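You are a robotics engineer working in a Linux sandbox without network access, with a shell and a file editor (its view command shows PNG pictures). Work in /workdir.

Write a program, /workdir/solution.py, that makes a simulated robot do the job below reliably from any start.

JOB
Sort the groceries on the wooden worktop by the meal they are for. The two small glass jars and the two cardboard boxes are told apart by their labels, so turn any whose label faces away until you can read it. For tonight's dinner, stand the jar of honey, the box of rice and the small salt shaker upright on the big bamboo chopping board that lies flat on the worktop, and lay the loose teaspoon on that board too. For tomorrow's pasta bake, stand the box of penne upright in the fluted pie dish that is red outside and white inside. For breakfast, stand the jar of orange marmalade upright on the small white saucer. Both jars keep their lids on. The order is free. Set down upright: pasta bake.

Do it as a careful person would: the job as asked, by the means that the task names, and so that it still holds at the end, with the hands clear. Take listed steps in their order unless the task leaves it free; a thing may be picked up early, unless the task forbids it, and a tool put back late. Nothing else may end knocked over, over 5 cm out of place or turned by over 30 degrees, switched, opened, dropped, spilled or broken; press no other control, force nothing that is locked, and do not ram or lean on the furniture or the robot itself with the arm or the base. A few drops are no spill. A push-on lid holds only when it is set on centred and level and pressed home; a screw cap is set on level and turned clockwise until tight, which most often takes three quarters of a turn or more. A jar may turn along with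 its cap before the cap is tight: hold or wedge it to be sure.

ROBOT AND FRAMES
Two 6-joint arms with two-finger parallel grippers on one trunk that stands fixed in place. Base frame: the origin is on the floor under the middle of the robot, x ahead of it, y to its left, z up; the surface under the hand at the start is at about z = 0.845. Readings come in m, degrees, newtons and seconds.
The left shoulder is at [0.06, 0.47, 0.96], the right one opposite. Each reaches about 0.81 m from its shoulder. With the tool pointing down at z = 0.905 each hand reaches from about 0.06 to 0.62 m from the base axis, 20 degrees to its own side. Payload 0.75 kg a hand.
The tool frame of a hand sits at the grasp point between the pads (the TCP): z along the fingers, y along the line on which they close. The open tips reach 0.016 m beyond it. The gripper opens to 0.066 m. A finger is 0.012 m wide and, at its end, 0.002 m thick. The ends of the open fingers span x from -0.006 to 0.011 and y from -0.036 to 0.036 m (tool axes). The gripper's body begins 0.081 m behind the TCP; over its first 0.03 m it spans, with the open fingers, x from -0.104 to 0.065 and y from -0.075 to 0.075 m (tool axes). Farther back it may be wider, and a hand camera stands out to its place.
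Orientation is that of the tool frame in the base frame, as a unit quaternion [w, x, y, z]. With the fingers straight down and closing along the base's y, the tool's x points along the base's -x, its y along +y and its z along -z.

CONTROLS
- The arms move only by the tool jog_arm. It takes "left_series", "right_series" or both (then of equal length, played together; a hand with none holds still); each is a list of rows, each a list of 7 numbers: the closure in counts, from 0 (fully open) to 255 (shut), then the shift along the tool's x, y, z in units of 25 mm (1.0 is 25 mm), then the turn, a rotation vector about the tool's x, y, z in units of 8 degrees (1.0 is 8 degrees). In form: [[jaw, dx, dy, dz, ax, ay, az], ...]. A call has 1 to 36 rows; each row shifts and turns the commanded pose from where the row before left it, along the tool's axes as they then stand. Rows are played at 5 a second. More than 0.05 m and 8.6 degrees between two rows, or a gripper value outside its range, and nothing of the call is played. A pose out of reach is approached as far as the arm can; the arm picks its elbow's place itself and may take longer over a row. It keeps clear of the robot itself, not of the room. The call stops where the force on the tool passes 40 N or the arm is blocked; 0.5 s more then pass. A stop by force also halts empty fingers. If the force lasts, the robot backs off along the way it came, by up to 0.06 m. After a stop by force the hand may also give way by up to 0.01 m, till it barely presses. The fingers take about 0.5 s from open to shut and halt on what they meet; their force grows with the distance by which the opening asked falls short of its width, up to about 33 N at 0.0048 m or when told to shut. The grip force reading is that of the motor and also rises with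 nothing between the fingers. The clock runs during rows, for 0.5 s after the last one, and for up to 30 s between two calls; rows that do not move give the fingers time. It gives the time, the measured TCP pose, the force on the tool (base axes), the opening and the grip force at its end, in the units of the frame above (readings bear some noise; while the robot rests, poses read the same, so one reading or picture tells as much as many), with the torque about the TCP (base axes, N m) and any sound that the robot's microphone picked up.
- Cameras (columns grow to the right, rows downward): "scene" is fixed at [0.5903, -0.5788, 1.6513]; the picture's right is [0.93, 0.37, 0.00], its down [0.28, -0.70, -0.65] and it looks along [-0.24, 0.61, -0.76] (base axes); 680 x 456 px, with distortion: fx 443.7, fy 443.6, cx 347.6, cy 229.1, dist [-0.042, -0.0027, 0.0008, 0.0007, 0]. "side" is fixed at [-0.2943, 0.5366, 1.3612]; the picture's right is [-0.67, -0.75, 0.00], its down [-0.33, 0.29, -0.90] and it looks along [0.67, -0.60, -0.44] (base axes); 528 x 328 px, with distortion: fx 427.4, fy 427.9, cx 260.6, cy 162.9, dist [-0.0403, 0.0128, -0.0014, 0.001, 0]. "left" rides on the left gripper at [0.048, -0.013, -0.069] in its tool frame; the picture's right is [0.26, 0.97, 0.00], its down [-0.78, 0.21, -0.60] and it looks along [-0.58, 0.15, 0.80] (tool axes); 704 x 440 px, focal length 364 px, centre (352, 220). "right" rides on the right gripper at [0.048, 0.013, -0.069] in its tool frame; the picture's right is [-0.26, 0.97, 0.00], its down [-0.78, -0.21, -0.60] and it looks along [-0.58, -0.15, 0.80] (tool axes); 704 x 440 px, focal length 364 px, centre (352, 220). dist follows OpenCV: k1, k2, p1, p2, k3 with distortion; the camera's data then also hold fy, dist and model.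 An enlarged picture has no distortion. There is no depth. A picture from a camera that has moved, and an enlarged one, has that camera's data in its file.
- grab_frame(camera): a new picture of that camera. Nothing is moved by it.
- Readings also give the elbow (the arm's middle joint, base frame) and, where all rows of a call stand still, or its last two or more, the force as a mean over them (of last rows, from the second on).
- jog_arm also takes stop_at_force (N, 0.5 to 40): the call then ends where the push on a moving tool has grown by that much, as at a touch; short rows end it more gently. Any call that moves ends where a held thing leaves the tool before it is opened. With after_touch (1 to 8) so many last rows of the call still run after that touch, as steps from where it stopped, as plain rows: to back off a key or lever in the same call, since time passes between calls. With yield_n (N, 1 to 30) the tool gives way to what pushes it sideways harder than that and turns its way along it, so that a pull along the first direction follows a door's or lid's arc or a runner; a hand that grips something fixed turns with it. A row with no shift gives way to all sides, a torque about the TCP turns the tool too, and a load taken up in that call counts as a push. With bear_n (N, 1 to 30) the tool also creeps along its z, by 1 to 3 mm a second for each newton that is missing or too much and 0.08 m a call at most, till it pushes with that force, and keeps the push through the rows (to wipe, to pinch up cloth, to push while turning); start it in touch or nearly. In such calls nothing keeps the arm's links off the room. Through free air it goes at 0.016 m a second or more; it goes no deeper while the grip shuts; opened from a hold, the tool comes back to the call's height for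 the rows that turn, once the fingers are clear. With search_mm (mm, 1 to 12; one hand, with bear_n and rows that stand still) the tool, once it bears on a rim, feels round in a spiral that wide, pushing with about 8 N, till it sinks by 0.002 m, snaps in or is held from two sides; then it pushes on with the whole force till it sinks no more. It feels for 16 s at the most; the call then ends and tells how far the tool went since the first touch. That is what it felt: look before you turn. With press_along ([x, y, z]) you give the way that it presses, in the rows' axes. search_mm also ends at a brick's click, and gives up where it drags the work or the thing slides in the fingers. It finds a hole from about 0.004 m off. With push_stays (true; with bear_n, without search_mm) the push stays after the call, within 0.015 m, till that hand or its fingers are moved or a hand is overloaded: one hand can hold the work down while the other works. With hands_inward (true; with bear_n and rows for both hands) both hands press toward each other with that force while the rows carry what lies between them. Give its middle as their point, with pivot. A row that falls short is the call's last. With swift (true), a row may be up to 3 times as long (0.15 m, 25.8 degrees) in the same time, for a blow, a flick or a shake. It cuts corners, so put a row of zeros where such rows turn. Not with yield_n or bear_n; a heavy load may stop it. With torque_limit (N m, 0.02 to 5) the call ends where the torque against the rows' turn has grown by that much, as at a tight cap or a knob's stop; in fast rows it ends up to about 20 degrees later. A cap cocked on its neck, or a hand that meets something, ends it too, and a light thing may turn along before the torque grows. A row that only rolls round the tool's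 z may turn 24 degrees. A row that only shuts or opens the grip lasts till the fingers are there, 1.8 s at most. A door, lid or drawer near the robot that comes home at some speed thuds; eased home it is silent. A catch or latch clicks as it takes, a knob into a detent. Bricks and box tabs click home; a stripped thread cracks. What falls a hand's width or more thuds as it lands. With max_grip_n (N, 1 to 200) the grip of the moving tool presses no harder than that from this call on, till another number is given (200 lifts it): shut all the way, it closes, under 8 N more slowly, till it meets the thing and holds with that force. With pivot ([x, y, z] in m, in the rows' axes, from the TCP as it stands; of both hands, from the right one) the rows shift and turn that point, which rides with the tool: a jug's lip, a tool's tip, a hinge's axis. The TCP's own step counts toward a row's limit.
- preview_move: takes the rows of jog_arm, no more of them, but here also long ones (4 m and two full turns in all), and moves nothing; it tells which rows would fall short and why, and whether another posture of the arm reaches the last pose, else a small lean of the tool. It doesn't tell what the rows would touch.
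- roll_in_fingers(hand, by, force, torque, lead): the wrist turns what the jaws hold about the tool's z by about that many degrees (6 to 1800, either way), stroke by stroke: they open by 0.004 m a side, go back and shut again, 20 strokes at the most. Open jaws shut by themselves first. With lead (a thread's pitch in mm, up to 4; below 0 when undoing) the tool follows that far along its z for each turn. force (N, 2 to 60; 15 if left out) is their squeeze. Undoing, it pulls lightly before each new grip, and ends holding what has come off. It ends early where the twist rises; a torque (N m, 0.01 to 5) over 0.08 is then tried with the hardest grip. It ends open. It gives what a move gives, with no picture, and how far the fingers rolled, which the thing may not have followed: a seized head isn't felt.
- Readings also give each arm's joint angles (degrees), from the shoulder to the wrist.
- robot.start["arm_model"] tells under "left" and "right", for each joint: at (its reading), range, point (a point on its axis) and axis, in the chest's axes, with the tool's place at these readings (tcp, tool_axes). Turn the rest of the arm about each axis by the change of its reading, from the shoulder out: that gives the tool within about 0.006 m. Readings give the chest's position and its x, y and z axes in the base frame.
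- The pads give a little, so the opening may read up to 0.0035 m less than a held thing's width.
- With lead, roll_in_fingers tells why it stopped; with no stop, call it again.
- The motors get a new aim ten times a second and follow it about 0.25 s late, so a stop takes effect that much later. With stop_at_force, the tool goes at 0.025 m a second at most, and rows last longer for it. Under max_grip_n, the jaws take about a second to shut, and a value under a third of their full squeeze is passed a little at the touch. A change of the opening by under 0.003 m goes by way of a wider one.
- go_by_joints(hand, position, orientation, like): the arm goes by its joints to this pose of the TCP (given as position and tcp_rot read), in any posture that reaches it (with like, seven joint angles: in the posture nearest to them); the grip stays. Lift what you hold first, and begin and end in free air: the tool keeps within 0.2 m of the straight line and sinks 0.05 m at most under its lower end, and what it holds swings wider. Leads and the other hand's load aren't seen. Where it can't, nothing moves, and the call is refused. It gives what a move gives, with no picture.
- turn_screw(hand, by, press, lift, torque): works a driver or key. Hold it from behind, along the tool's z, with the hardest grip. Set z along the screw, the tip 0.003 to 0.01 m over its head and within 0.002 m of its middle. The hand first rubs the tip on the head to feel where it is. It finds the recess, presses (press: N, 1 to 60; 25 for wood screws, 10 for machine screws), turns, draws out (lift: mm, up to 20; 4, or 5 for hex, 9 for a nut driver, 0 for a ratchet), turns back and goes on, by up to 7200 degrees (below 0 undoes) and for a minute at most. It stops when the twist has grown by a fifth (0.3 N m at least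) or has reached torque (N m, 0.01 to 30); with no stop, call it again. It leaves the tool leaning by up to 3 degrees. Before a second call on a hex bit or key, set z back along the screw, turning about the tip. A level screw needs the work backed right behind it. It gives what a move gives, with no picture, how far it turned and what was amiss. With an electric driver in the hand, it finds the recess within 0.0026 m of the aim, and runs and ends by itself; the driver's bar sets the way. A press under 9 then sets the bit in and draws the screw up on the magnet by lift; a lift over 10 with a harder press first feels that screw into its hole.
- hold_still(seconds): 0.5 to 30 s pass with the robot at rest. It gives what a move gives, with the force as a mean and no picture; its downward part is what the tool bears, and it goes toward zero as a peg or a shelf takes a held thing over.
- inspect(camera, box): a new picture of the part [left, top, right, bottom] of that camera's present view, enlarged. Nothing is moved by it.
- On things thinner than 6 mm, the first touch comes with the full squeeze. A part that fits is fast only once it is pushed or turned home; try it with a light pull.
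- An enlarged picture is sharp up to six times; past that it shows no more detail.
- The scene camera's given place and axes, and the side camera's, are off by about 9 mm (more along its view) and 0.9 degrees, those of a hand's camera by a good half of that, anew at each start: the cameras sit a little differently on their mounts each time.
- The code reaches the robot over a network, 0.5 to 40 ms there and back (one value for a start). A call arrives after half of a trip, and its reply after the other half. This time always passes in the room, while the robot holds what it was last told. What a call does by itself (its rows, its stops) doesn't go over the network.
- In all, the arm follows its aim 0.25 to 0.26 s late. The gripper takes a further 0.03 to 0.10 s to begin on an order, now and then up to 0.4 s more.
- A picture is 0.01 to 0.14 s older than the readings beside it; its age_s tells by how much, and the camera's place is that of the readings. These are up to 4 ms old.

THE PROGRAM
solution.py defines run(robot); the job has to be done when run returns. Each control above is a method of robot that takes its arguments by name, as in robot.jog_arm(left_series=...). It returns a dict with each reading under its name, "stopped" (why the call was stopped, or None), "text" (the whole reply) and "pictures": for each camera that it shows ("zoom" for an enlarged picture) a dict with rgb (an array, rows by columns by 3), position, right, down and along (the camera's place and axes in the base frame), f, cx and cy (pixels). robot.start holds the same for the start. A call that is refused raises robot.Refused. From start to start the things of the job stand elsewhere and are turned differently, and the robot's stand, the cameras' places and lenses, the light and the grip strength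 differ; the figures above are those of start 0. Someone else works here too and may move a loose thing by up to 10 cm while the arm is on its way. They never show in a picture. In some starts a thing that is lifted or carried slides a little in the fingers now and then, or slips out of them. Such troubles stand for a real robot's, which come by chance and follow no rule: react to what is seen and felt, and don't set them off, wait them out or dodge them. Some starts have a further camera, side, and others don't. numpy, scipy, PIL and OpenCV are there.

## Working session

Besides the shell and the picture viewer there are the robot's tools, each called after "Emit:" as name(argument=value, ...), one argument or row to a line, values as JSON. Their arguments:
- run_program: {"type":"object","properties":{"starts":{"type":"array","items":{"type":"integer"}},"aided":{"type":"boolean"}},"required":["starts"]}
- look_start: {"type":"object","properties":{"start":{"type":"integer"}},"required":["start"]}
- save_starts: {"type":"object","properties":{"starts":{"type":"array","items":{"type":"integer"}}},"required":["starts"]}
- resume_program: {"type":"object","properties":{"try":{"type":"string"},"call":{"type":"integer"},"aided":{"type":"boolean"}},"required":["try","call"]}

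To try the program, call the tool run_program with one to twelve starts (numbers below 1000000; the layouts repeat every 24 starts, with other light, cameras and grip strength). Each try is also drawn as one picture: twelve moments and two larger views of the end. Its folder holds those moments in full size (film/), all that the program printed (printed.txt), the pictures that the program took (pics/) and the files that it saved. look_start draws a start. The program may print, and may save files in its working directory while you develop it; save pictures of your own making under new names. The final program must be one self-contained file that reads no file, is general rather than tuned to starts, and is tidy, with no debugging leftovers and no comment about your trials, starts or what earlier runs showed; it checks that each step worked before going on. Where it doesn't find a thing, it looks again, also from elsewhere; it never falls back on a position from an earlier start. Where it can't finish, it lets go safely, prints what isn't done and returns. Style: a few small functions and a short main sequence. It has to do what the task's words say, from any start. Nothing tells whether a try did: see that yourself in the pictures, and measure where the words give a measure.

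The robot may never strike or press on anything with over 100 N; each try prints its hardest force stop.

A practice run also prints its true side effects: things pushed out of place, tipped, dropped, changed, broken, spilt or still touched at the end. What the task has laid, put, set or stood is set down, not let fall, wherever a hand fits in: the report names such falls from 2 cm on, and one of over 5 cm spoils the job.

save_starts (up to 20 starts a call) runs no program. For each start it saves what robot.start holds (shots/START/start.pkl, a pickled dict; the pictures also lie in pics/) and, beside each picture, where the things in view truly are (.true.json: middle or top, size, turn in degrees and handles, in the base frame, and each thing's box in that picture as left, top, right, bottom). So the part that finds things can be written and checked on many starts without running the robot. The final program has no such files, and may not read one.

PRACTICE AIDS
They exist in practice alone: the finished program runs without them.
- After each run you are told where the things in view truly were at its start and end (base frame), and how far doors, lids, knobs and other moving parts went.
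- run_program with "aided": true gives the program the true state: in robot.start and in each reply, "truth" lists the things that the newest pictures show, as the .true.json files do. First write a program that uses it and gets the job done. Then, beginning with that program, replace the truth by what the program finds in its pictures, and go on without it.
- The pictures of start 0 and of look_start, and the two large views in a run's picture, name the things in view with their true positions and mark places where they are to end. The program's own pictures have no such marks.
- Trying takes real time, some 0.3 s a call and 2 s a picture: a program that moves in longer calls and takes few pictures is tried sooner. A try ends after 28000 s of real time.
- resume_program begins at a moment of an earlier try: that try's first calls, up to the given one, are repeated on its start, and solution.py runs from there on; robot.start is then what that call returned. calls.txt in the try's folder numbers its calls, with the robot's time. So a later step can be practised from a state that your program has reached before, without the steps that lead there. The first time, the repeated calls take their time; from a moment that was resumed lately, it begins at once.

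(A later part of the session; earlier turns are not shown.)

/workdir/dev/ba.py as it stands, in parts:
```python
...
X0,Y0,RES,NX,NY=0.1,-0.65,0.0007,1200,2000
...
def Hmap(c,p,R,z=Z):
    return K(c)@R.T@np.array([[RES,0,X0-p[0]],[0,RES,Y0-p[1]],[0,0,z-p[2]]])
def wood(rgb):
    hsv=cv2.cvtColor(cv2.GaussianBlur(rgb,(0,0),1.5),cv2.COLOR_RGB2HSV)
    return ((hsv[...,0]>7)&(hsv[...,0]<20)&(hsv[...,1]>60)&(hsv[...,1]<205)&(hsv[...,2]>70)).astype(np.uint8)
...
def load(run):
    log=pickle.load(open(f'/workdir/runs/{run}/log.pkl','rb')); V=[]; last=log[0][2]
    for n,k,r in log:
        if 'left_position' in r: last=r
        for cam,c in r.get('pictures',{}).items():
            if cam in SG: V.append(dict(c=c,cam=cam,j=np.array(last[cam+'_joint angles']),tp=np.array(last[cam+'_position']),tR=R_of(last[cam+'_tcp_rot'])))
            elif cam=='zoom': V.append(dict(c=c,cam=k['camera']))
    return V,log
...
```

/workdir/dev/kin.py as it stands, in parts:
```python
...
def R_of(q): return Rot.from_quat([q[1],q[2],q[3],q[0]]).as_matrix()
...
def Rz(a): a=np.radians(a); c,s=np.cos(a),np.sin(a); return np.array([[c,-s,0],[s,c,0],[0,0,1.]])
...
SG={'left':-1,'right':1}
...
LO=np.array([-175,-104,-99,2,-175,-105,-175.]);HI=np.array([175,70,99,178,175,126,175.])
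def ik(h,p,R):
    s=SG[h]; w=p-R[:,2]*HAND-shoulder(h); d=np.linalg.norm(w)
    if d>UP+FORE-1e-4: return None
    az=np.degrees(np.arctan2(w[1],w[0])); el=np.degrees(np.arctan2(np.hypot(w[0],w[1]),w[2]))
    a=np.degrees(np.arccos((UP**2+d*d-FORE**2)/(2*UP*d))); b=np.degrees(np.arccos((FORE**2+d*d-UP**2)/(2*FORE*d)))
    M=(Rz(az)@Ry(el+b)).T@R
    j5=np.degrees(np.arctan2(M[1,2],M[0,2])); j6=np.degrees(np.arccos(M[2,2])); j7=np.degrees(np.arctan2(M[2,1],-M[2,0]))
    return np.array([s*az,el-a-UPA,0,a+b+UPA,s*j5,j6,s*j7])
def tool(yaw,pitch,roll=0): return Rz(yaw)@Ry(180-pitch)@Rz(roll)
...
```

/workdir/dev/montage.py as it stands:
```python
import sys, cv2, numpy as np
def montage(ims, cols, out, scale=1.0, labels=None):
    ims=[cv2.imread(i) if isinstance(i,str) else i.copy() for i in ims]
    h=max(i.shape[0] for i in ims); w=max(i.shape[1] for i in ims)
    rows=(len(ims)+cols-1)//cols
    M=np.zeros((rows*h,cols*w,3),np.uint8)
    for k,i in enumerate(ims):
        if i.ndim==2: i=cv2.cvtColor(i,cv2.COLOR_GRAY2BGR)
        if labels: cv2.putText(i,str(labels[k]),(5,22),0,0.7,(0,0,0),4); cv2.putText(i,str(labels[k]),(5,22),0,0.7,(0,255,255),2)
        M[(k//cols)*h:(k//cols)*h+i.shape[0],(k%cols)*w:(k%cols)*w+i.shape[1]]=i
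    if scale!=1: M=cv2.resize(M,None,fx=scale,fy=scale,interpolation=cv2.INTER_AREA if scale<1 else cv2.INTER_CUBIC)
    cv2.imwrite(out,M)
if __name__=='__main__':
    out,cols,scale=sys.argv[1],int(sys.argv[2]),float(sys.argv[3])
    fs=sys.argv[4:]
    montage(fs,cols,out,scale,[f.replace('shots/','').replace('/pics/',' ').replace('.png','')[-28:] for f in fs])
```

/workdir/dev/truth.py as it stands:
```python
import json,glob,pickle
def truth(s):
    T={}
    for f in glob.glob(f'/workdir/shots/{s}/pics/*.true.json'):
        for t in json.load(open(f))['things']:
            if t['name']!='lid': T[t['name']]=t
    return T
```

View /workdir/view/a.jpg

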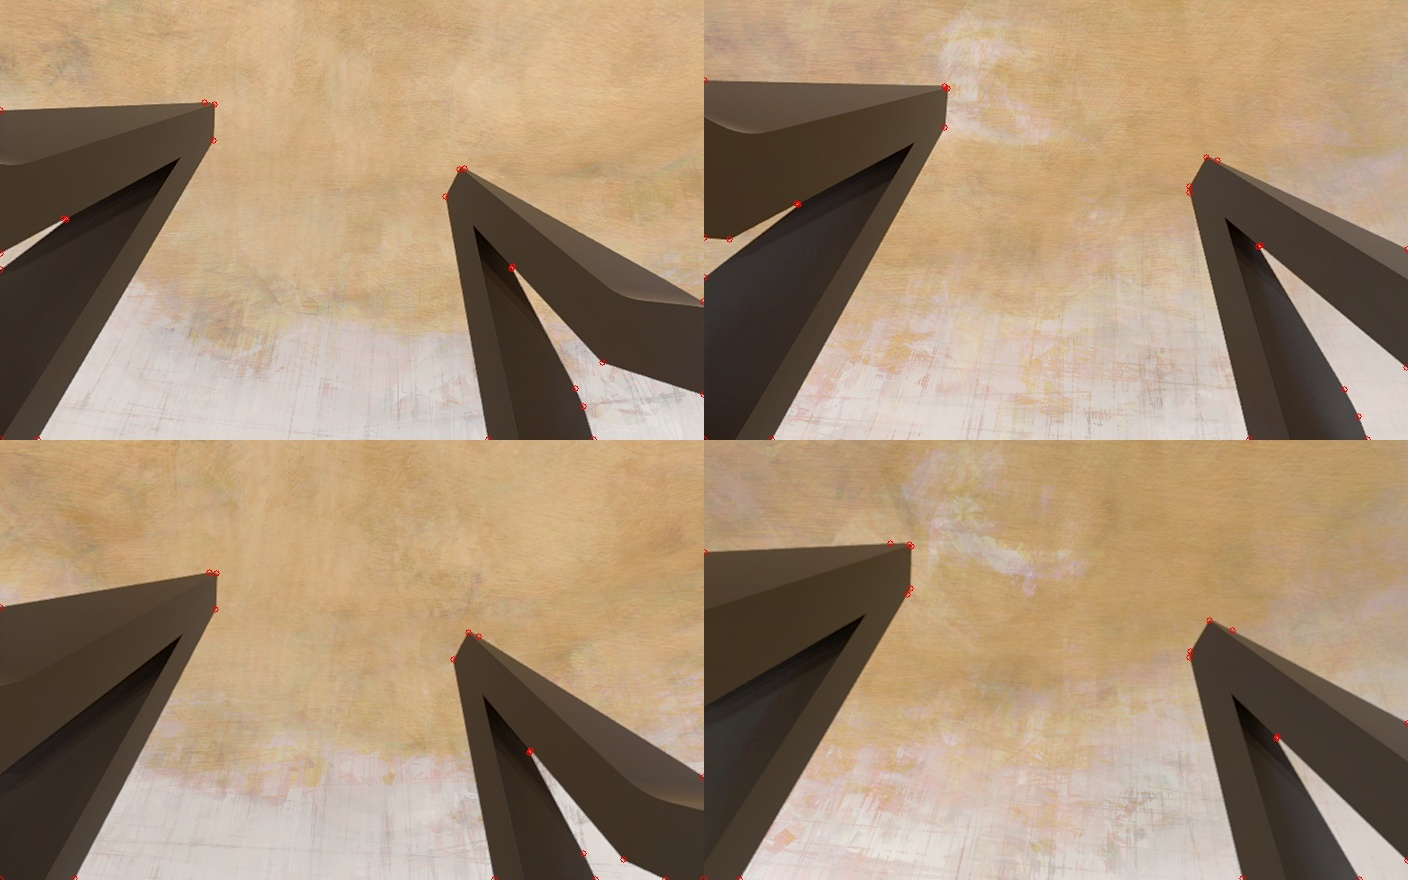

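```bash
cd /workdir; cat >> dev/errfit.py <<'E'
    pickle.dump({h:(M[h]+y[6:9]/1e3,Rot.from_rotvec(y[9:12],degrees=True).as_matrix()@MR[h],M[h],MR[h]) for h,y in (('left',x[:17]),('right',x[17:34]))},open(f'/workdir/dev/mount_{run}.pkl','wb'))
E
python3 dev/errfit.py 004_start0 004_start1 004_start6 004_start14 >/dev/null; cat > dev/fing2.py <<'E'
import sys; sys.path.insert(0,'/workdir/dev')
from ba import *
from scipy.ndimage import map_coordinates
np.set_printoptions(suppress=True,linewidth=200,precision=2)
D=[]
for run in ('004_start0','004_start1','004_start6','004_start14'):
    V=pickle.load(open(f'/workdir/dev/sol_{run}.pkl','rb')); Mo=pickle.load(open(f'/workdir/dev/mount_{run}.pkl','rb'))
    for h in SG:
        m=np.median([v['c']['rgb'][...,0] for v in V if v['cam']==h],0)
        D.append((m,)+Mo[h])
print(D[0][3]*1e3,D[1][3]*1e3)
# lines: (x,y) at two z for the long edges; (y,z) for tip
def lines(m):
    L=np.array([[[m[0],m[1],10],[m[2],m[3],-20]],[[-2,33.1,m[4]],[6,33.1,m[5]]],[[m[6],33.1,10],[m[7],33.1+m[8],-30]]])/1e3
    return np.concatenate([L,L*[1,-1,1]])
def cam(d,y): return d[1]+y[:3]/1e3,Rot.from_rotvec(y[3:6],degrees=True).as_matrix()@d[2]
def pr(P,p,R,g):
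    q=(P@Rz(g).T-p)@R; return np.array([351.5,219.5])+364.3*q[...,:2]/q[...,2:]
x=np.r_[10,37,22,43,16,16,-6,-20,0,np.zeros(7*len(D))]
t=np.linspace(0.05,.95,20)
for rng in (25,25,12,6,4):
    O=[]
    for i,d in enumerate(D):
        y=x[9+7*i:16+7*i]; E=pr(lines(x),*cam(d,y),y[6]); o=[]
        for k,(a,b) in enumerate(E):
            n=np.array([a[1]-b[1],b[0]-a[0]]); n/=np.linalg.norm(n); s=np.arange(-rng,rng,.25)
            P=a+t[:,None,None]*(b-a)+s[None,:,None]*n; g=abs(np.diff(map_coordinates(cv2.GaussianBlur(d[0],(0,0),1),[P[...,1],P[...,0]],order=3,mode='nearest'),axis=1))
            j=g.argmax(1); Q=P[np.arange(20),j]+n*.125; ok=(g.max(1)>5)&(Q>3).all(1)&(Q<[700,436]).all(1); o.append(Q[ok])
        O.append(o)
    def res(x):
        r=[];r2=[]
        for i,d in enumerate(D):
            y=x[9+7*i:16+7*i]; E=pr(lines(x),*cam(d,y),y[6])
            for (a,b),Q in zip(E,O[i]):
                n=np.array([a[1]-b[1],b[0]-a[0]]); r+=list((Q-a)@n/np.linalg.norm(n)/.5)
            r2+=list(y/[1,1,1,.3,.3,.3,3])
        return np.r_[r,r2]
    s=least_squares(res,x,loss='soft_l1'); x=s.x; print(rng,x[:9],np.median(abs(s.fun[:-56]))*.5,[len(q) for q in O[0]])
print(x[9:].reshape(-1,7))
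for i,d in enumerate(D):
    y=x[9+7*i:16+7*i]; p,R=cam(d,y); p=Rz(-y[6])@p; R=Rz(-y[6])@R; print((p-d[3])*1e3,Rot.from_matrix(R@d[4].T).as_rotvec(degrees=True))
E
python3 dev/fing2.py
```

```text
[ 48.06 -12.72 -69.22] [ 47.83  13.01 -69.77]
25 [  9.57  35.52  15.82  48.07  13.86  13.91  -2.11 -16.42   3.95] 0.09620858075148045 [20, 20, 20, 20, 20, 18]
25 [  9.41  35.61  15.72  47.93  13.48  13.56  -2.07 -16.36   3.95] 0.10947813177901328 [20, 20, 20, 20, 20, 20]
12 [  9.43  35.59  15.75  47.88  13.53  13.57  -2.06 -16.37   3.95] 0.1210355943526185 [20, 20, 20, 20, 20, 20]
6 [  9.36  35.7   15.7   47.93  13.45  13.51  -2.06 -16.37   3.96] 0.12224114771350153 [20, 20, 20, 20, 20, 20]
4 [  9.44  35.48  15.74  47.84  13.46  13.52  -2.05 -16.35   3.95] 0.12356358339036011 [20, 20, 20, 20, 20, 20]
[[-0.12  0.13 -3.05 -0.04 -0.06 -0.01 -0.24]
 [ 0.39 -0.19 -2.69 -0.06 -0.21  0.03 -1.13]
 [ 0.16  0.09 -1.06 -0.09  0.05 -0.01 -0.06]
 [-0.38 -0.29 -0.05  0.01 -0.2   0.01  0.49]
 [ 0.24  0.09 -1.97 -0.1  -0.11  0.   -1.46]
 [-0.59  0.21 -1.85 -0.01 -0.05 -0.02 -0.74]
 [ 0.04 -0.13 -2.21  0.01  0.05  0.    0.82]
 [ 0.2   0.1   0.17  0.07  0.06  0.   -0.48]]
[-0.8   4.15 -6.86] [ 0.05 -0.04 -0.54]
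[-7.48  1.54 -2.61] [-0.79 -0.25  0.3 ]
[ 4.    1.13 -0.42] [-0.51 -0.35 -0.15]
[-7.53 -1.23 11.35] [-0.14 -0.34  0.35]
[-4.63  4.93  3.39] [ 0.23 -0.08 -0.24]
[ 2.65  1.25 -9.91] [-0.57 -0.11 -0.44]
[ 4.   -2.4  -9.06] [ 0.19  0.36 -0.53]
[ 4.81  2.41 -3.23] [0.36 0.38 0.26]
```

```bash
cd /workdir; python3 - <<'E'
s=open('dev/fing2.py').read()
s=s.replace("[[-2,33.1,m[4]],[6,33.1,m[5]]],[[m[6],33.1,10],[m[7],33.1+m[8],-30]]","[[1,m[5]-m[8]*(m[4]-10)/40,m[4]],[8,m[5]-m[8]*(m[4]-10)/40,m[4]]],[[m[6],m[5],10],[m[7],m[5]+m[8],-30]]").replace("10,37,22,43,16,16,-6,-20,0","9.4,35.5,15.7,47.8,14,33,-2,-16.3,4")
s+='''
L=lines(x)
for i,d in enumerate(D[:3]):
    y=x[9+7*i:16+7*i]; p,R=cam(d,y)
    tt=np.linspace(-1,2,301); P=L[1,0]+tt[:,None]*(L[1,1]-L[1,0])
    for k in (0,2):
        a,b=pr(L[k],p,R,y[6]); Q=pr(P,p,R,y[6]); n=np.array([a[1]-b[1],b[0]-a[0]]); print('tip corner',P[abs((Q-a)@n).argmin()]*1e3)
'''
open('dev/fing2.py','w').write(s)
E
python3 dev/fing2.py | tail -23
```

```text
4 [  9.85  36.26  16.06  48.84  13.83  32.93  -1.94 -16.13   3.86] 0.1193454772158378 [20, 20, 20, 20, 20, 20]
[[-0.12  0.16 -1.3  -0.11 -0.01 -0.01 -0.28]
 [ 0.4  -0.25 -0.99  0.03 -0.16  0.03 -1.09]
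 [ 0.18  0.23  0.66 -0.1   0.1  -0.02 -0.18]
 [-0.32 -0.39  1.45  0.06 -0.13  0.01  0.56]
 [ 0.26  0.18 -0.39 -0.12 -0.05 -0.   -1.53]
 [-0.66  0.08 -0.03  0.04  0.03 -0.01 -0.64]
 [ 0.02 -0.01 -0.39 -0.05  0.09 -0.01  0.7 ]
 [ 0.17 -0.11  1.89  0.08  0.14  0.02 -0.31]]
[-0.8   4.21 -5.11] [-0.01  0.01 -0.5 ]
[-7.46  1.44 -0.91] [-0.69 -0.2   0.26]
[4.05 1.4  1.3 ] [-0.53 -0.3  -0.04]
[-7.47 -1.38 12.85] [-0.08 -0.26  0.28]
[-4.6   5.06  4.97] [ 0.2  -0.02 -0.18]
[ 2.62  1.03 -8.09] [-0.52 -0.03 -0.53]
[ 4.01 -2.17 -7.24] [ 0.13  0.41 -0.42]
[ 4.82  2.04 -1.5 ] [0.37 0.46 0.1 ]
tip corner [ 9.61 32.56 13.83]
tip corner [-0.61 32.56 13.83]
tip corner [ 9.61 32.56 13.83]
tip corner [-0.61 32.56 13.83]
tip corner [ 9.75 32.56 13.83]
tip corner [-0.61 32.56 13.83]
```

```bash
cd /workdir; cat > dev/cols.py <<'E'
import sys; sys.path.insert(0,'/workdir/dev')
from ba import *
from truth import truth
np.set_printoptions(suppress=True,linewidth=200,precision=2)
W={c:[] for c in ('left','right','scene')}
for s in range(28):
    d=pickle.load(open(f'shots/{s}/start.pkl','rb'))
    for c in W:
        im=d['pictures'][c]['rgb']; m=np.median(im[wood(im)>0],0); h=cv2.cvtColor(np.float32([[m/255]]),cv2.COLOR_RGB2HSV)[0,0]; W[c].append(h)
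for c in W: print(c,np.percentile(W[c],[0,10,50,90,100],axis=0).T.tolist().__repr__() if 0 else np.percentile(W[c],[0,10,50,90,100],axis=0).T.ravel())
def proj(v,P):
    d=(P-v['P'])@v['RR']; c=v['c']; return np.stack([c['cx']-.5+c['f']*d[...,0]/d[...,2],c['cy']-.5+c['f']*d[...,1]/d[...,2]],-1).astype(np.float32)
rng=np.random.default_rng(0); ims=[]
for run in ('004_start0','004_start1','004_start6','004_start14'):
    V=pickle.load(open(f'/workdir/dev/sol_{run}.pkl','rb')); T=truth(int(run.split('start')[1]))
    print(run,'wood V per picture',np.percentile([np.median(v['c']['rgb'][wood(v['c']['rgb'])>0][:,0]) for v in V if v['cam']=='left'],[0,10,50,90,100]))
    for n,z,r,off in (('honey jar',.944,.018,0),('orange marmalade jar',.951,.018,0),('saucer',.86,.04,0),('pie dish',.86,.05,0),('bamboo chopping board',.863,.07,0),('pasta box',1.035,.012,0),('fragrant rice box',1.015,.01,0),('salt shaker',.93,.006,0),('bamboo chopping board',.845,.05,.22)):
        S=[]
        for v in V:
            if v['cam'] not in SG: continue
            P=np.r_[T[n]['centre'][:2],z]+[-off*.3,off,0]+rng.uniform(-r,r,(50,3))*[1,1,0]; uv=proj(v,P).round().astype(int)
            ok=(uv>=0).all(1)&(uv<[704,440]).all(1)&((uv[:,1]<70)|(abs(uv[:,0]-352)<85)); S+=list(cv2.GaussianBlur(v['c']['rgb'],(0,0),.8)[uv[ok,1],uv[ok,0]])
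        h=cv2.cvtColor(np.float32([S])/255,cv2.COLOR_RGB2HSV)[0]; q=np.percentile(h,[5,25,50,75,95],axis=0).T
        print('  %-10s'%(n[:10] if not off else 'wood'),q[0].round(0),q[1],q[2])
    acc=[]
    for v in V:
        if v['cam'] in SG:
            H=Hmap(v['c'],v['P'],v['RR'],.863)@np.diag([2,2,1.]); im=v['c']['rgb'].astype(np.float32); im[cv2.dilate((im.max(2)<60).astype(np.uint8),np.ones((5,5)))>0]=np.nan
            o=cv2.warpPerspective(im,H,(NX//2,NY//2),flags=cv2.WARP_INVERSE_MAP|1,borderValue=(np.nan,)*3); u,w=np.meshgrid(np.arange(NX//2),np.arange(NY//2)); o[H[2,0]*u+H[2,1]*w+H[2,2]<=0]=np.nan; acc.append(o.astype(np.float16))
    ims.append(np.nan_to_num(np.nanmean(np.array(acc),0,dtype=np.float32)).astype(np.uint8)[...,::-1])
montage(ims,4,'view/a.jpg',.8)
E
python3 dev/cols.py 2>/dev/null
```

```text
left [27.69 28.68 29.71 31.1  32.45  0.56  0.58  0.61  0.63  0.66  0.61  0.63  0.68  0.74  0.77]
right [27.74 28.99 29.72 31.12 32.73  0.6   0.64  0.66  0.68  0.7   0.48  0.52  0.59  0.66  0.76]
scene [28.57 28.75 30.27 31.7  33.    0.59  0.61  0.64  0.66  0.68  0.53  0.55  0.62  0.69  0.75]
004_start0 wood V per picture [151. 165. 181. 193. 199.]
  honey jar  [42. 43. 43. 44. 44.] [0.67 0.79 0.82 0.83 0.86] [0.51 0.55 0.58 0.63 0.72]
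  orange mar [41. 42. 43. 43. 44.] [0.57 0.76 0.81 0.86 0.89] [0.49 0.53 0.59 0.62 0.85]
  saucer     [32. 34. 37. 40. 45.] [0.03 0.04 0.06 0.06 0.07] [0.75 0.83 0.88 0.91 0.97]
  pie dish   [32. 35. 36. 37. 39.] [0.11 0.12 0.13 0.14 0.34] [0.4  0.8  0.83 0.86 0.9 ]
  bamboo cho [28. 29. 29. 29. 30.] [0.49 0.51 0.53 0.56 0.6 ] [0.71 0.78 0.84 0.87 0.93]
  pasta box  [27. 34. 36. 37. 39.] [0.32 0.36 0.46 0.85 1.  ] [0.06 0.17 0.28 0.38 0.46]
  fragrant r [35. 37. 38. 39. 41.] [0.42 0.5  0.64 0.84 0.97] [0.13 0.16 0.2  0.25 0.3 ]
  salt shake [27. 30. 32. 34. 37.] [0.05 0.09 0.11 0.12 0.16] [0.45 0.54 0.61 0.67 0.77]
  wood       [29. 29. 29. 30. 30.] [0.54 0.57 0.59 0.61 0.64] [0.7  0.75 0.79 0.83 0.88]
004_start1 wood V per picture [142. 155. 170. 181. 191.]
  honey jar  [42. 43. 43. 44. 44.] [0.57 0.8  0.83 0.85 0.87] [0.52 0.55 0.58 0.64 0.82]
  orange mar [40. 43. 43. 44. 44.] [0.4  0.7  0.81 0.85 0.89] [0.46 0.55 0.6  0.78 0.99]
  saucer     [34. 37. 39. 40. 43.] [0.06 0.06 0.07 0.07 0.08] [0.68 0.75 0.8  0.84 0.89]
  pie dish   [35. 37. 38. 38. 40.] [0.13 0.13 0.14 0.14 0.38] [0.41 0.73 0.76 0.78 0.83]
  bamboo cho [29. 29. 29. 29. 30.] [0.51 0.54 0.56 0.58 0.63] [0.65 0.71 0.75 0.78 0.83]
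  pasta box  [32. 37. 38. 39. 41.] [0.37 0.41 0.52 0.86 1.  ] [0.07 0.16 0.26 0.35 0.41]
  fragrant r [28. 34. 36. 37. 39.] [0.26 0.56 0.86 0.95 1.  ] [0.07 0.12 0.16 0.27 0.49]
  salt shake [27. 28. 30. 32. 37.] [0.09 0.11 0.12 0.13 0.59] [0.24 0.53 0.59 0.65 0.73]
  wood       [29. 30. 30. 31. 31.] [0.57 0.61 0.63 0.65 0.7 ] [0.55 0.64 0.7  0.75 0.8 ]
004_start6 wood V per picture [149. 156. 166. 180. 186.]
  honey jar  [41. 42. 42. 43. 43.] [0.67 0.81 0.84 0.85 0.89] [0.49 0.54 0.57 0.6  0.67]
  orange mar [41. 42. 42. 43. 43.] [0.65 0.81 0.86 0.87 0.88] [0.5  0.52 0.55 0.58 0.78]
  saucer     [28. 30. 32. 34. 36.] [0.06 0.06 0.07 0.07 0.09] [0.65 0.75 0.81 0.86 0.91]
  pie dish   [29. 32. 34. 35. 38.] [0.09 0.14 0.14 0.15 0.44] [0.33 0.69 0.75 0.79 0.89]
  bamboo cho [28. 28. 28. 29. 29.] [0.52 0.54 0.56 0.58 0.62] [0.65 0.71 0.75 0.8  0.87]
  pasta box  [32. 34. 34. 35. 37.] [0.37 0.39 0.42 0.48 0.95] [0.11 0.29 0.35 0.4  0.43]
  fragrant r [29. 35. 36. 37. 39.] [0.57 0.71 0.88 0.94 1.  ] [0.09 0.13 0.16 0.19 0.28]
  salt shake [23. 25. 26. 27. 29.] [0.13 0.14 0.15 0.17 0.35] [0.5  0.58 0.63 0.69 0.76]
  wood       [28. 29. 29. 29. 30.] [0.57 0.6  0.62 0.63 0.67] [0.61 0.69 0.73 0.78 0.83]
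004_start14 wood V per picture [154. 160. 177. 188. 189.]
  honey jar  [44. 45. 46. 46. 47.] [0.67 0.77 0.81 0.82 0.85] [0.5  0.56 0.58 0.62 0.72]
  orange mar [42. 44. 44. 45. 45.] [0.63 0.68 0.72 0.75 0.91] [0.42 0.58 0.6  0.61 0.72]
  saucer     [ 42.  45.  48.  98. 113.] [0.03 0.04 0.06 0.06 0.07] [0.67 0.72 0.76 0.82 0.92]
  pie dish   [37. 40. 42. 56. 60.] [0.08 0.09 0.13 0.13 0.38] [0.32 0.67 0.71 0.76 0.82]
  bamboo cho [29. 30. 31. 32. 32.] [0.49 0.52 0.54 0.56 0.6 ] [0.66 0.7  0.75 0.79 0.84]
  pasta box  [35. 38. 40. 42. 44.] [0.32 0.34 0.43 0.6  0.96] [0.09 0.21 0.29 0.36 0.4 ]
  fragrant r [35. 38. 39. 41. 43.] [0.44 0.58 0.85 0.93 0.98] [0.09 0.14 0.19 0.22 0.3 ]
  salt shake [33. 40. 49. 60. 86.] [0.03 0.05 0.06 0.08 0.11] [0.43 0.51 0.55 0.61 0.73]
  wood       [30. 31. 32. 32. 41.] [0.52 0.56 0.59 0.62 0.66] [0.56 0.67 0.73 0.79 0.84]
```

View /workdir/view/a.jpg

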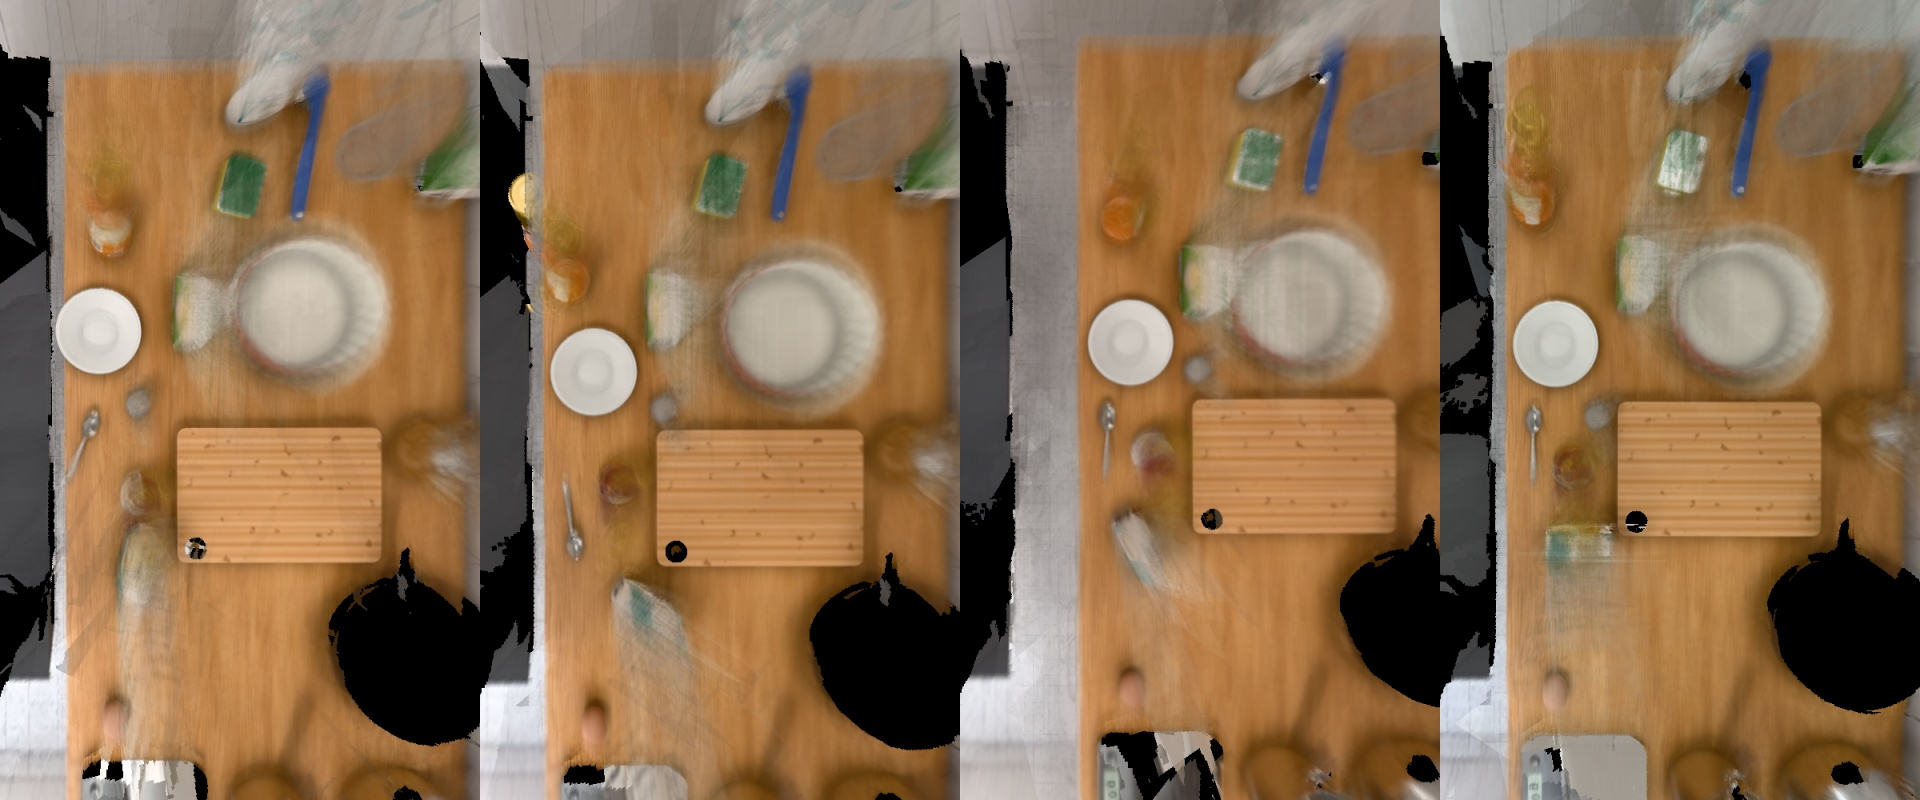

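```bash
cd /workdir; cat > dev/fric.py <<'E'
import sys; sys.path.insert(0,'/workdir/dev')
from kin import *
np.set_printoptions(suppress=True,linewidth=200,precision=2)
JI=[0,1,3,4,5,6]
for run in ('004_start0','004_start1','004_start6','004_start14'):
    log=pickle.load(open(f'/workdir/runs/{run}/log.pkl','rb'))
    for h in SG:
        prev=None;A=[]
        for n,k,r in log:
            if n=='go_by_joints' and k['hand']==h:
                j=ik(h,np.array(r[h+'_position']),R_of(r[h+'_tcp_rot']))[JI]; c=np.array(k['like'])[JI]
                if prev is not None: A.append((c-j,c-prev))
                prev=j
        e=np.array([a[0] for a in A]);d=np.array([a[1] for a in A])
        up=np.array([np.median(e[d[:,i]>0,i]) for i in range(6)]);dn=np.array([np.median(e[d[:,i]<0,i]) for i in range(6)])
        print(run,h,'band',(up-dn)/2,'bias',(up+dn)/2,'sd',(e-np.where(d>0,up,dn)).std(0))
log=pickle.load(open('/workdir/runs/003_start0/log.pkl','rb'))
r=log[0][2]; p=np.array(r['right_position']); R=R_of(r['right_tcp_rot'])
for n,k,r in log[1:35]:
    for row in k['right_series']: p=p+R@np.array(row[1:4])*.025
    j=ik('right',np.array(r['right_position']),R_of(r['right_tcp_rot']))[JI]
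    if r['time_s']>4: print((ik('right',p,R)[JI]-j)[[0,1,2,4]],end=' ')
E
python3 dev/fric.py
cat > dev/cover.py <<'E'
import sys; sys.path.insert(0,'/workdir/dev')
from kin import *
np.set_printoptions(suppress=True,linewidth=200,precision=2)
Mo=pickle.load(open('/workdir/dev/mount_004_start0.pkl','rb'))['left']
m=np.ones((440,704),np.uint8); cv2.fillPoly(m,[np.array([[230,105],[0,110],[0,439],[80,439],[230,160]]),np.array([[470,170],[450,205],[495,439],[703,439],[703,290]])],0)
G=np.array([[x,y,z] for x in np.arange(.2,.85,.03) for y in np.arange(-.5,.501,.04) for z in (.85,.95,1.03) if z<.9 or (.24<x<.72 and abs(y)<.45)])
w=np.where(G[:,0]<.56,1,.5)*np.where(abs(G[:,1])<.4,1,.6)*((G[:,0]<.56)|(abs(G[:,1])<.35))
rng=np.random.default_rng(0);C=[]
def vis(P,RR,G):
    q=(G-P)@RR; uv=(np.array([352,220])+364*q[:,:2]/q[:,2:]).astype(int); ok=(q[:,2]>0)&(uv>10).all(1)&(uv<[694,430]).all(1); ok[ok]=m[uv[ok,1],uv[ok,0]]>0
    d=G-P; n=np.linalg.norm(d,axis=1); return ok*np.clip((-d[:,2]/n-.35)/.4,0,1)*np.clip(.5/n,0,1)
while len(C)<4000:
    roll=rng.choice([0,180]); s=(round(rng.uniform(.1,.55),2),round(rng.uniform(-.05,.55),2),round(rng.uniform(1.18,1.36),2),5*rng.integers(-24,16),5*rng.integers(-2,14),int(roll))
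    p=np.array(s[:3]);R=tool(*s[3:]); j=ik('left',p,R)
    if j is None or (j<LO+6).any() or (j>HI-6).any() or j[3]<30 or abs(j[4])>60 or j[5]<30 or abs(j[0])>85 or j[1]<-45: continue
    P=p+R@Mo[2];RR=R@Mo[3]; C.append((s,j,vis(P,RR,G)+vis(P,RR,G*[1,-1,1])))
for allow in ((0,),(0,180)):
  D=[c for c in C if c[0][5] in allow]; A=np.array([c[2] for c in D]); ch=list(range(6))
  for it in range(30):
    ch.pop(0); cur=A[ch].sum(0); ch.append(int((np.exp(-.7*(cur+A))@w).argmin()))
  cur=A[ch].sum(0); print(allow,np.percentile(cur[w>.9],[1,5,25,50]),np.percentile(cur[w>0],[1,5,25,50]))
  for i in ch: print([float(a) for a in D[i][0]],D[i][1].round())
E
python3 dev/cover.py
```

```text
004_start0 left band [0.2  0.87 0.51 0.25 0.22 0.27] bias [-0.01 -0.89 -0.26  0.05 -0.02  0.01] sd [0.12 0.26 0.31 0.22 0.23 0.15]
004_start0 right band [0.23 0.87 0.47 0.3  0.36 0.24] bias [ 0.01 -0.89 -0.39  0.02 -0.02 -0.06] sd [0.12 0.38 0.22 0.2  0.17 0.19]
004_start1 left band [0.19 0.72 0.48 0.26 0.27 0.28] bias [ 0.03 -0.77 -0.28 -0.1  -0.04  0.04] sd [0.08 0.31 0.3  0.24 0.2  0.13]
004_start1 right band [0.2  0.77 0.49 0.25 0.3  0.22] bias [-0.01 -0.91 -0.33 -0.01 -0.11 -0.01] sd [0.12 0.39 0.18 0.22 0.2  0.15]
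004_start6 left band [0.24 0.71 0.56 0.24 0.23 0.29] bias [ 0.02 -0.88 -0.26 -0.06 -0.04  0.  ] sd [0.11 0.24 0.24 0.17 0.16 0.15]
004_start6 right band [0.2  0.89 0.52 0.29 0.27 0.26] bias [ 0.02 -0.9  -0.38 -0.11 -0.05 -0.02] sd [0.1  0.39 0.17 0.17 0.16 0.2 ]
004_start14 left band [0.22 0.82 0.52 0.25 0.37 0.29] bias [ 0.   -0.87 -0.33 -0.05 -0.08  0.02] sd [0.13 0.27 0.24 0.24 0.19 0.14]
004_start14 right band [0.22 0.93 0.59 0.31 0.34 0.29] bias [-0.   -0.92 -0.35 -0.03 -0.07 -0.  ] sd [0.09 0.39 0.23 0.2  0.24 0.16]
[ 0.23  0.3  -6.52  5.51] [ 0.44  0.51 -6.96  5.73] [ 0.56  0.68 -7.18  5.77] [ 0.66  0.84 -7.33  5.78] [ 0.66  1.03 -7.55  5.88] [ 0.74  1.21 -7.71  5.95] [ 0.69  1.37 -7.88  5.96] [ 0.56  1.21 -7.66  5.89] [ 0.45  1.11 -7.61  5.94] [ 0.33  1.   -7.5   5.94] [ 0.23  0.87 -7.35  5.92] [ 0.31  0.79 -7.34  5.83] [ 0.34  0.71 -7.31  5.87] [ 0.46  0.61 -7.21  5.88] [ 0.62  0.63 -7.29  5.94] [ 0.75  0.61 -7.33  5.99] [ 0.72  0.73 -7.32  6.03] [ 0.76  0.72 -7.3   5.95] [ 0.72  0.72 -7.33  5.89] [ 0.75  0.87 -7.85  6.19] [ 0.7   1.02 -8.18  6.36] [ 0.72  1.15 -8.46  6.52] [ 0.59  1.34 -8.69  6.55] [ 0.48  1.49 -8.41  6.36] [ 0.57  1.55 -8.28  6.25] [ 0.5   1.42 -7.69  5.87] [ 0.46  1.39 -7.54  5.92] [ 0.53  1.29 -7.33  5.9 ] [ 0.53  1.13 -7.19  5.91] [ 0.45  1.04 -7.28  5.85] [ 0.51  0.98 -7.23  5.78] (0,) [2.29 2.85 3.97 4.66] [0.79 1.5  2.91 4.  ]
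[0.37, 0.37, 1.2, -90.0, 0.0, 0.0] [ 18.   0.   0.  62.   0. 118. -72.]
[0.14, 0.15, 1.21, -20.0, 5.0, 0.0] [ 79.   0.   0.  60.  -5. 117.  56.]
[0.23, 0.26, 1.23, -25.0, 5.0, 0.0] [ 53. -11.   0.  68.  -3. 118.  26.]
[0.2, 0.29, 1.3, -40.0, 20.0, 0.0] [ 57. -18.   0.  60.  -7. 119.  13.]
[0.2, 0.24, 1.35, -55.0, 30.0, 0.0] [ 61.  -8.   0.  39.  -3. 119.   3.]
[0.41, 0.47, 1.22, -120.0, -10.0, 0.0] [   5.    4.    0.   53.  -10.  118. -120.]
(0, 180) [3.44 4.42 5.65 6.3 ] [2.18 3.45 5.12 6.09]
[0.39, 0.24, 1.35, -15.0, 50.0, 180.0] [  46.   -0.    0.   44.  -23.   91. -159.]
[0.44, 0.36, 1.33, -40.0, 50.0, 180.0] [  3.  -5.   0.  54.  28.  87. 152.]
[0.29, 0.13, 1.33, -25.0, 55.0, 180.0] [  73.   -3.    0.   56.  -38.   85. -143.]
[0.35, 0.31, 1.35, 10.0, 45.0, 180.0] [  51.   -3.    0.   43.  -41.  108. -143.]
[0.34, 0.45, 1.31, -40.0, 55.0, 180.0] [-29. -25.   0.  81.  50.  94. 129.]
[0.38, 0.38, 1.33, -65.0, 55.0, 180.0] [-13.  -8.   0.  61.  55. 102. 127.]
```

```bash
cd /workdir; head -8 runs/003_start0/calls.txt | cut -c1-200; python3 - <<'E'
import pickle
log=pickle.load(open('/workdir/runs/003_start0/log.pkl','rb'))
base=set(log[0][2])
for n,k,r in log[1:8]+log[36:40]: print(n,{a:r[a] for a in r if a not in base and 'mean' not in a})
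print(log[3][2]['text'])
E
```

```text
1 1.0 s jog_arm
2 1.9 s jog_arm
3 2.6 s jog_arm
4 4.9 s jog_arm
5 5.6 s jog_arm
6 6.3 s jog_arm
7 7.1 s jog_arm
8 7.8 s jog_arm
jog_arm {"right joints allow a turn about the tool's z of": [110.0, -230.0]}
jog_arm {"right joints allow a turn about the tool's z of": [110.0, -230.0]}
jog_arm {'right hand out of reach, approached as far as the arm can': 'row 1 (row 1: joint 5 at its end (1 is at the shoulder); short by 0.004 m and 0.0 degrees)', "left joints allow a turn about the tool's z of": [210.0, -130.0], "right joints allow a turn about the tool's z of": [110.0, -230.0]}
jog_arm {"left joints allow a turn about the tool's z of": [200.0, -140.0], "right joints allow a turn about the tool's z of": [130.0, -220.0]}
jog_arm {"right joints allow a turn about the tool's z of": [130.0, -220.0]}
jog_arm {"right joints allow a turn about the tool's z of": [130.0, -220.0]}
jog_arm {"right joints allow a turn about the tool's z of": [120.0, -220.0]}
preview_move {'right hand would fall short': 'row 1 (row 1: joint 5 at its end (1 is at the shoulder); short by 0.291 m and 0.0 degrees; no clear posture reaches the last pose from here)'}
hold_still {}
go_by_joints {}
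go_by_joints {}
time_s: 2.6
left_position: [0.3437, 0.2359, 1.1179]
left_tcp_rot: [-0.001, 0.002, 1.0, 0.001]
left_ft_force: [-12.7, 11.5, -12.3]
left_ft_torque: [-0.2, -0.25, -0.04]
left_gripper_width: 0.0661
left_grip_force: 0.1
left_joint angles: [39.5, 2.9, 0.0, 75.4, 0.0, 101.9, 39.3]
left_elbow: [0.1182, 0.4228, 1.2563]
right_position: [0.2873, -0.0361, 1.1162]
right_tcp_rot: [0.0, -0.001, 1.0, 0.0]
right_ft_force: [-5.5, -9.0, -4.4]
right_ft_torque: [0.18, -0.23, -0.08]
right_gripper_width: 0.0662
right_grip_force: 0.1
right_joint angles: [62.4, 40.8, 0.0, 15.2, 0.0, 124.0, 62.3]
right_elbow: [0.1732, -0.2541, 1.1466]
right hand out of reach, approached as far as the arm can: row 1 (row 1: joint 5 at its end (1 is at the shoulder); short by 0.004 m and 0.0 degrees)
left joints allow a turn about the tool's z of: [210.0, -130.0]
right joints allow a turn about the tool's z of: [110.0, -230.0]
chest position: [0.0001, -0.0001, 0.9599]
chest axes: [[1.0, 0.0, 0.0], [0.0, 1.0, 0.0], [0.0, 0.0, 1.0]]
```

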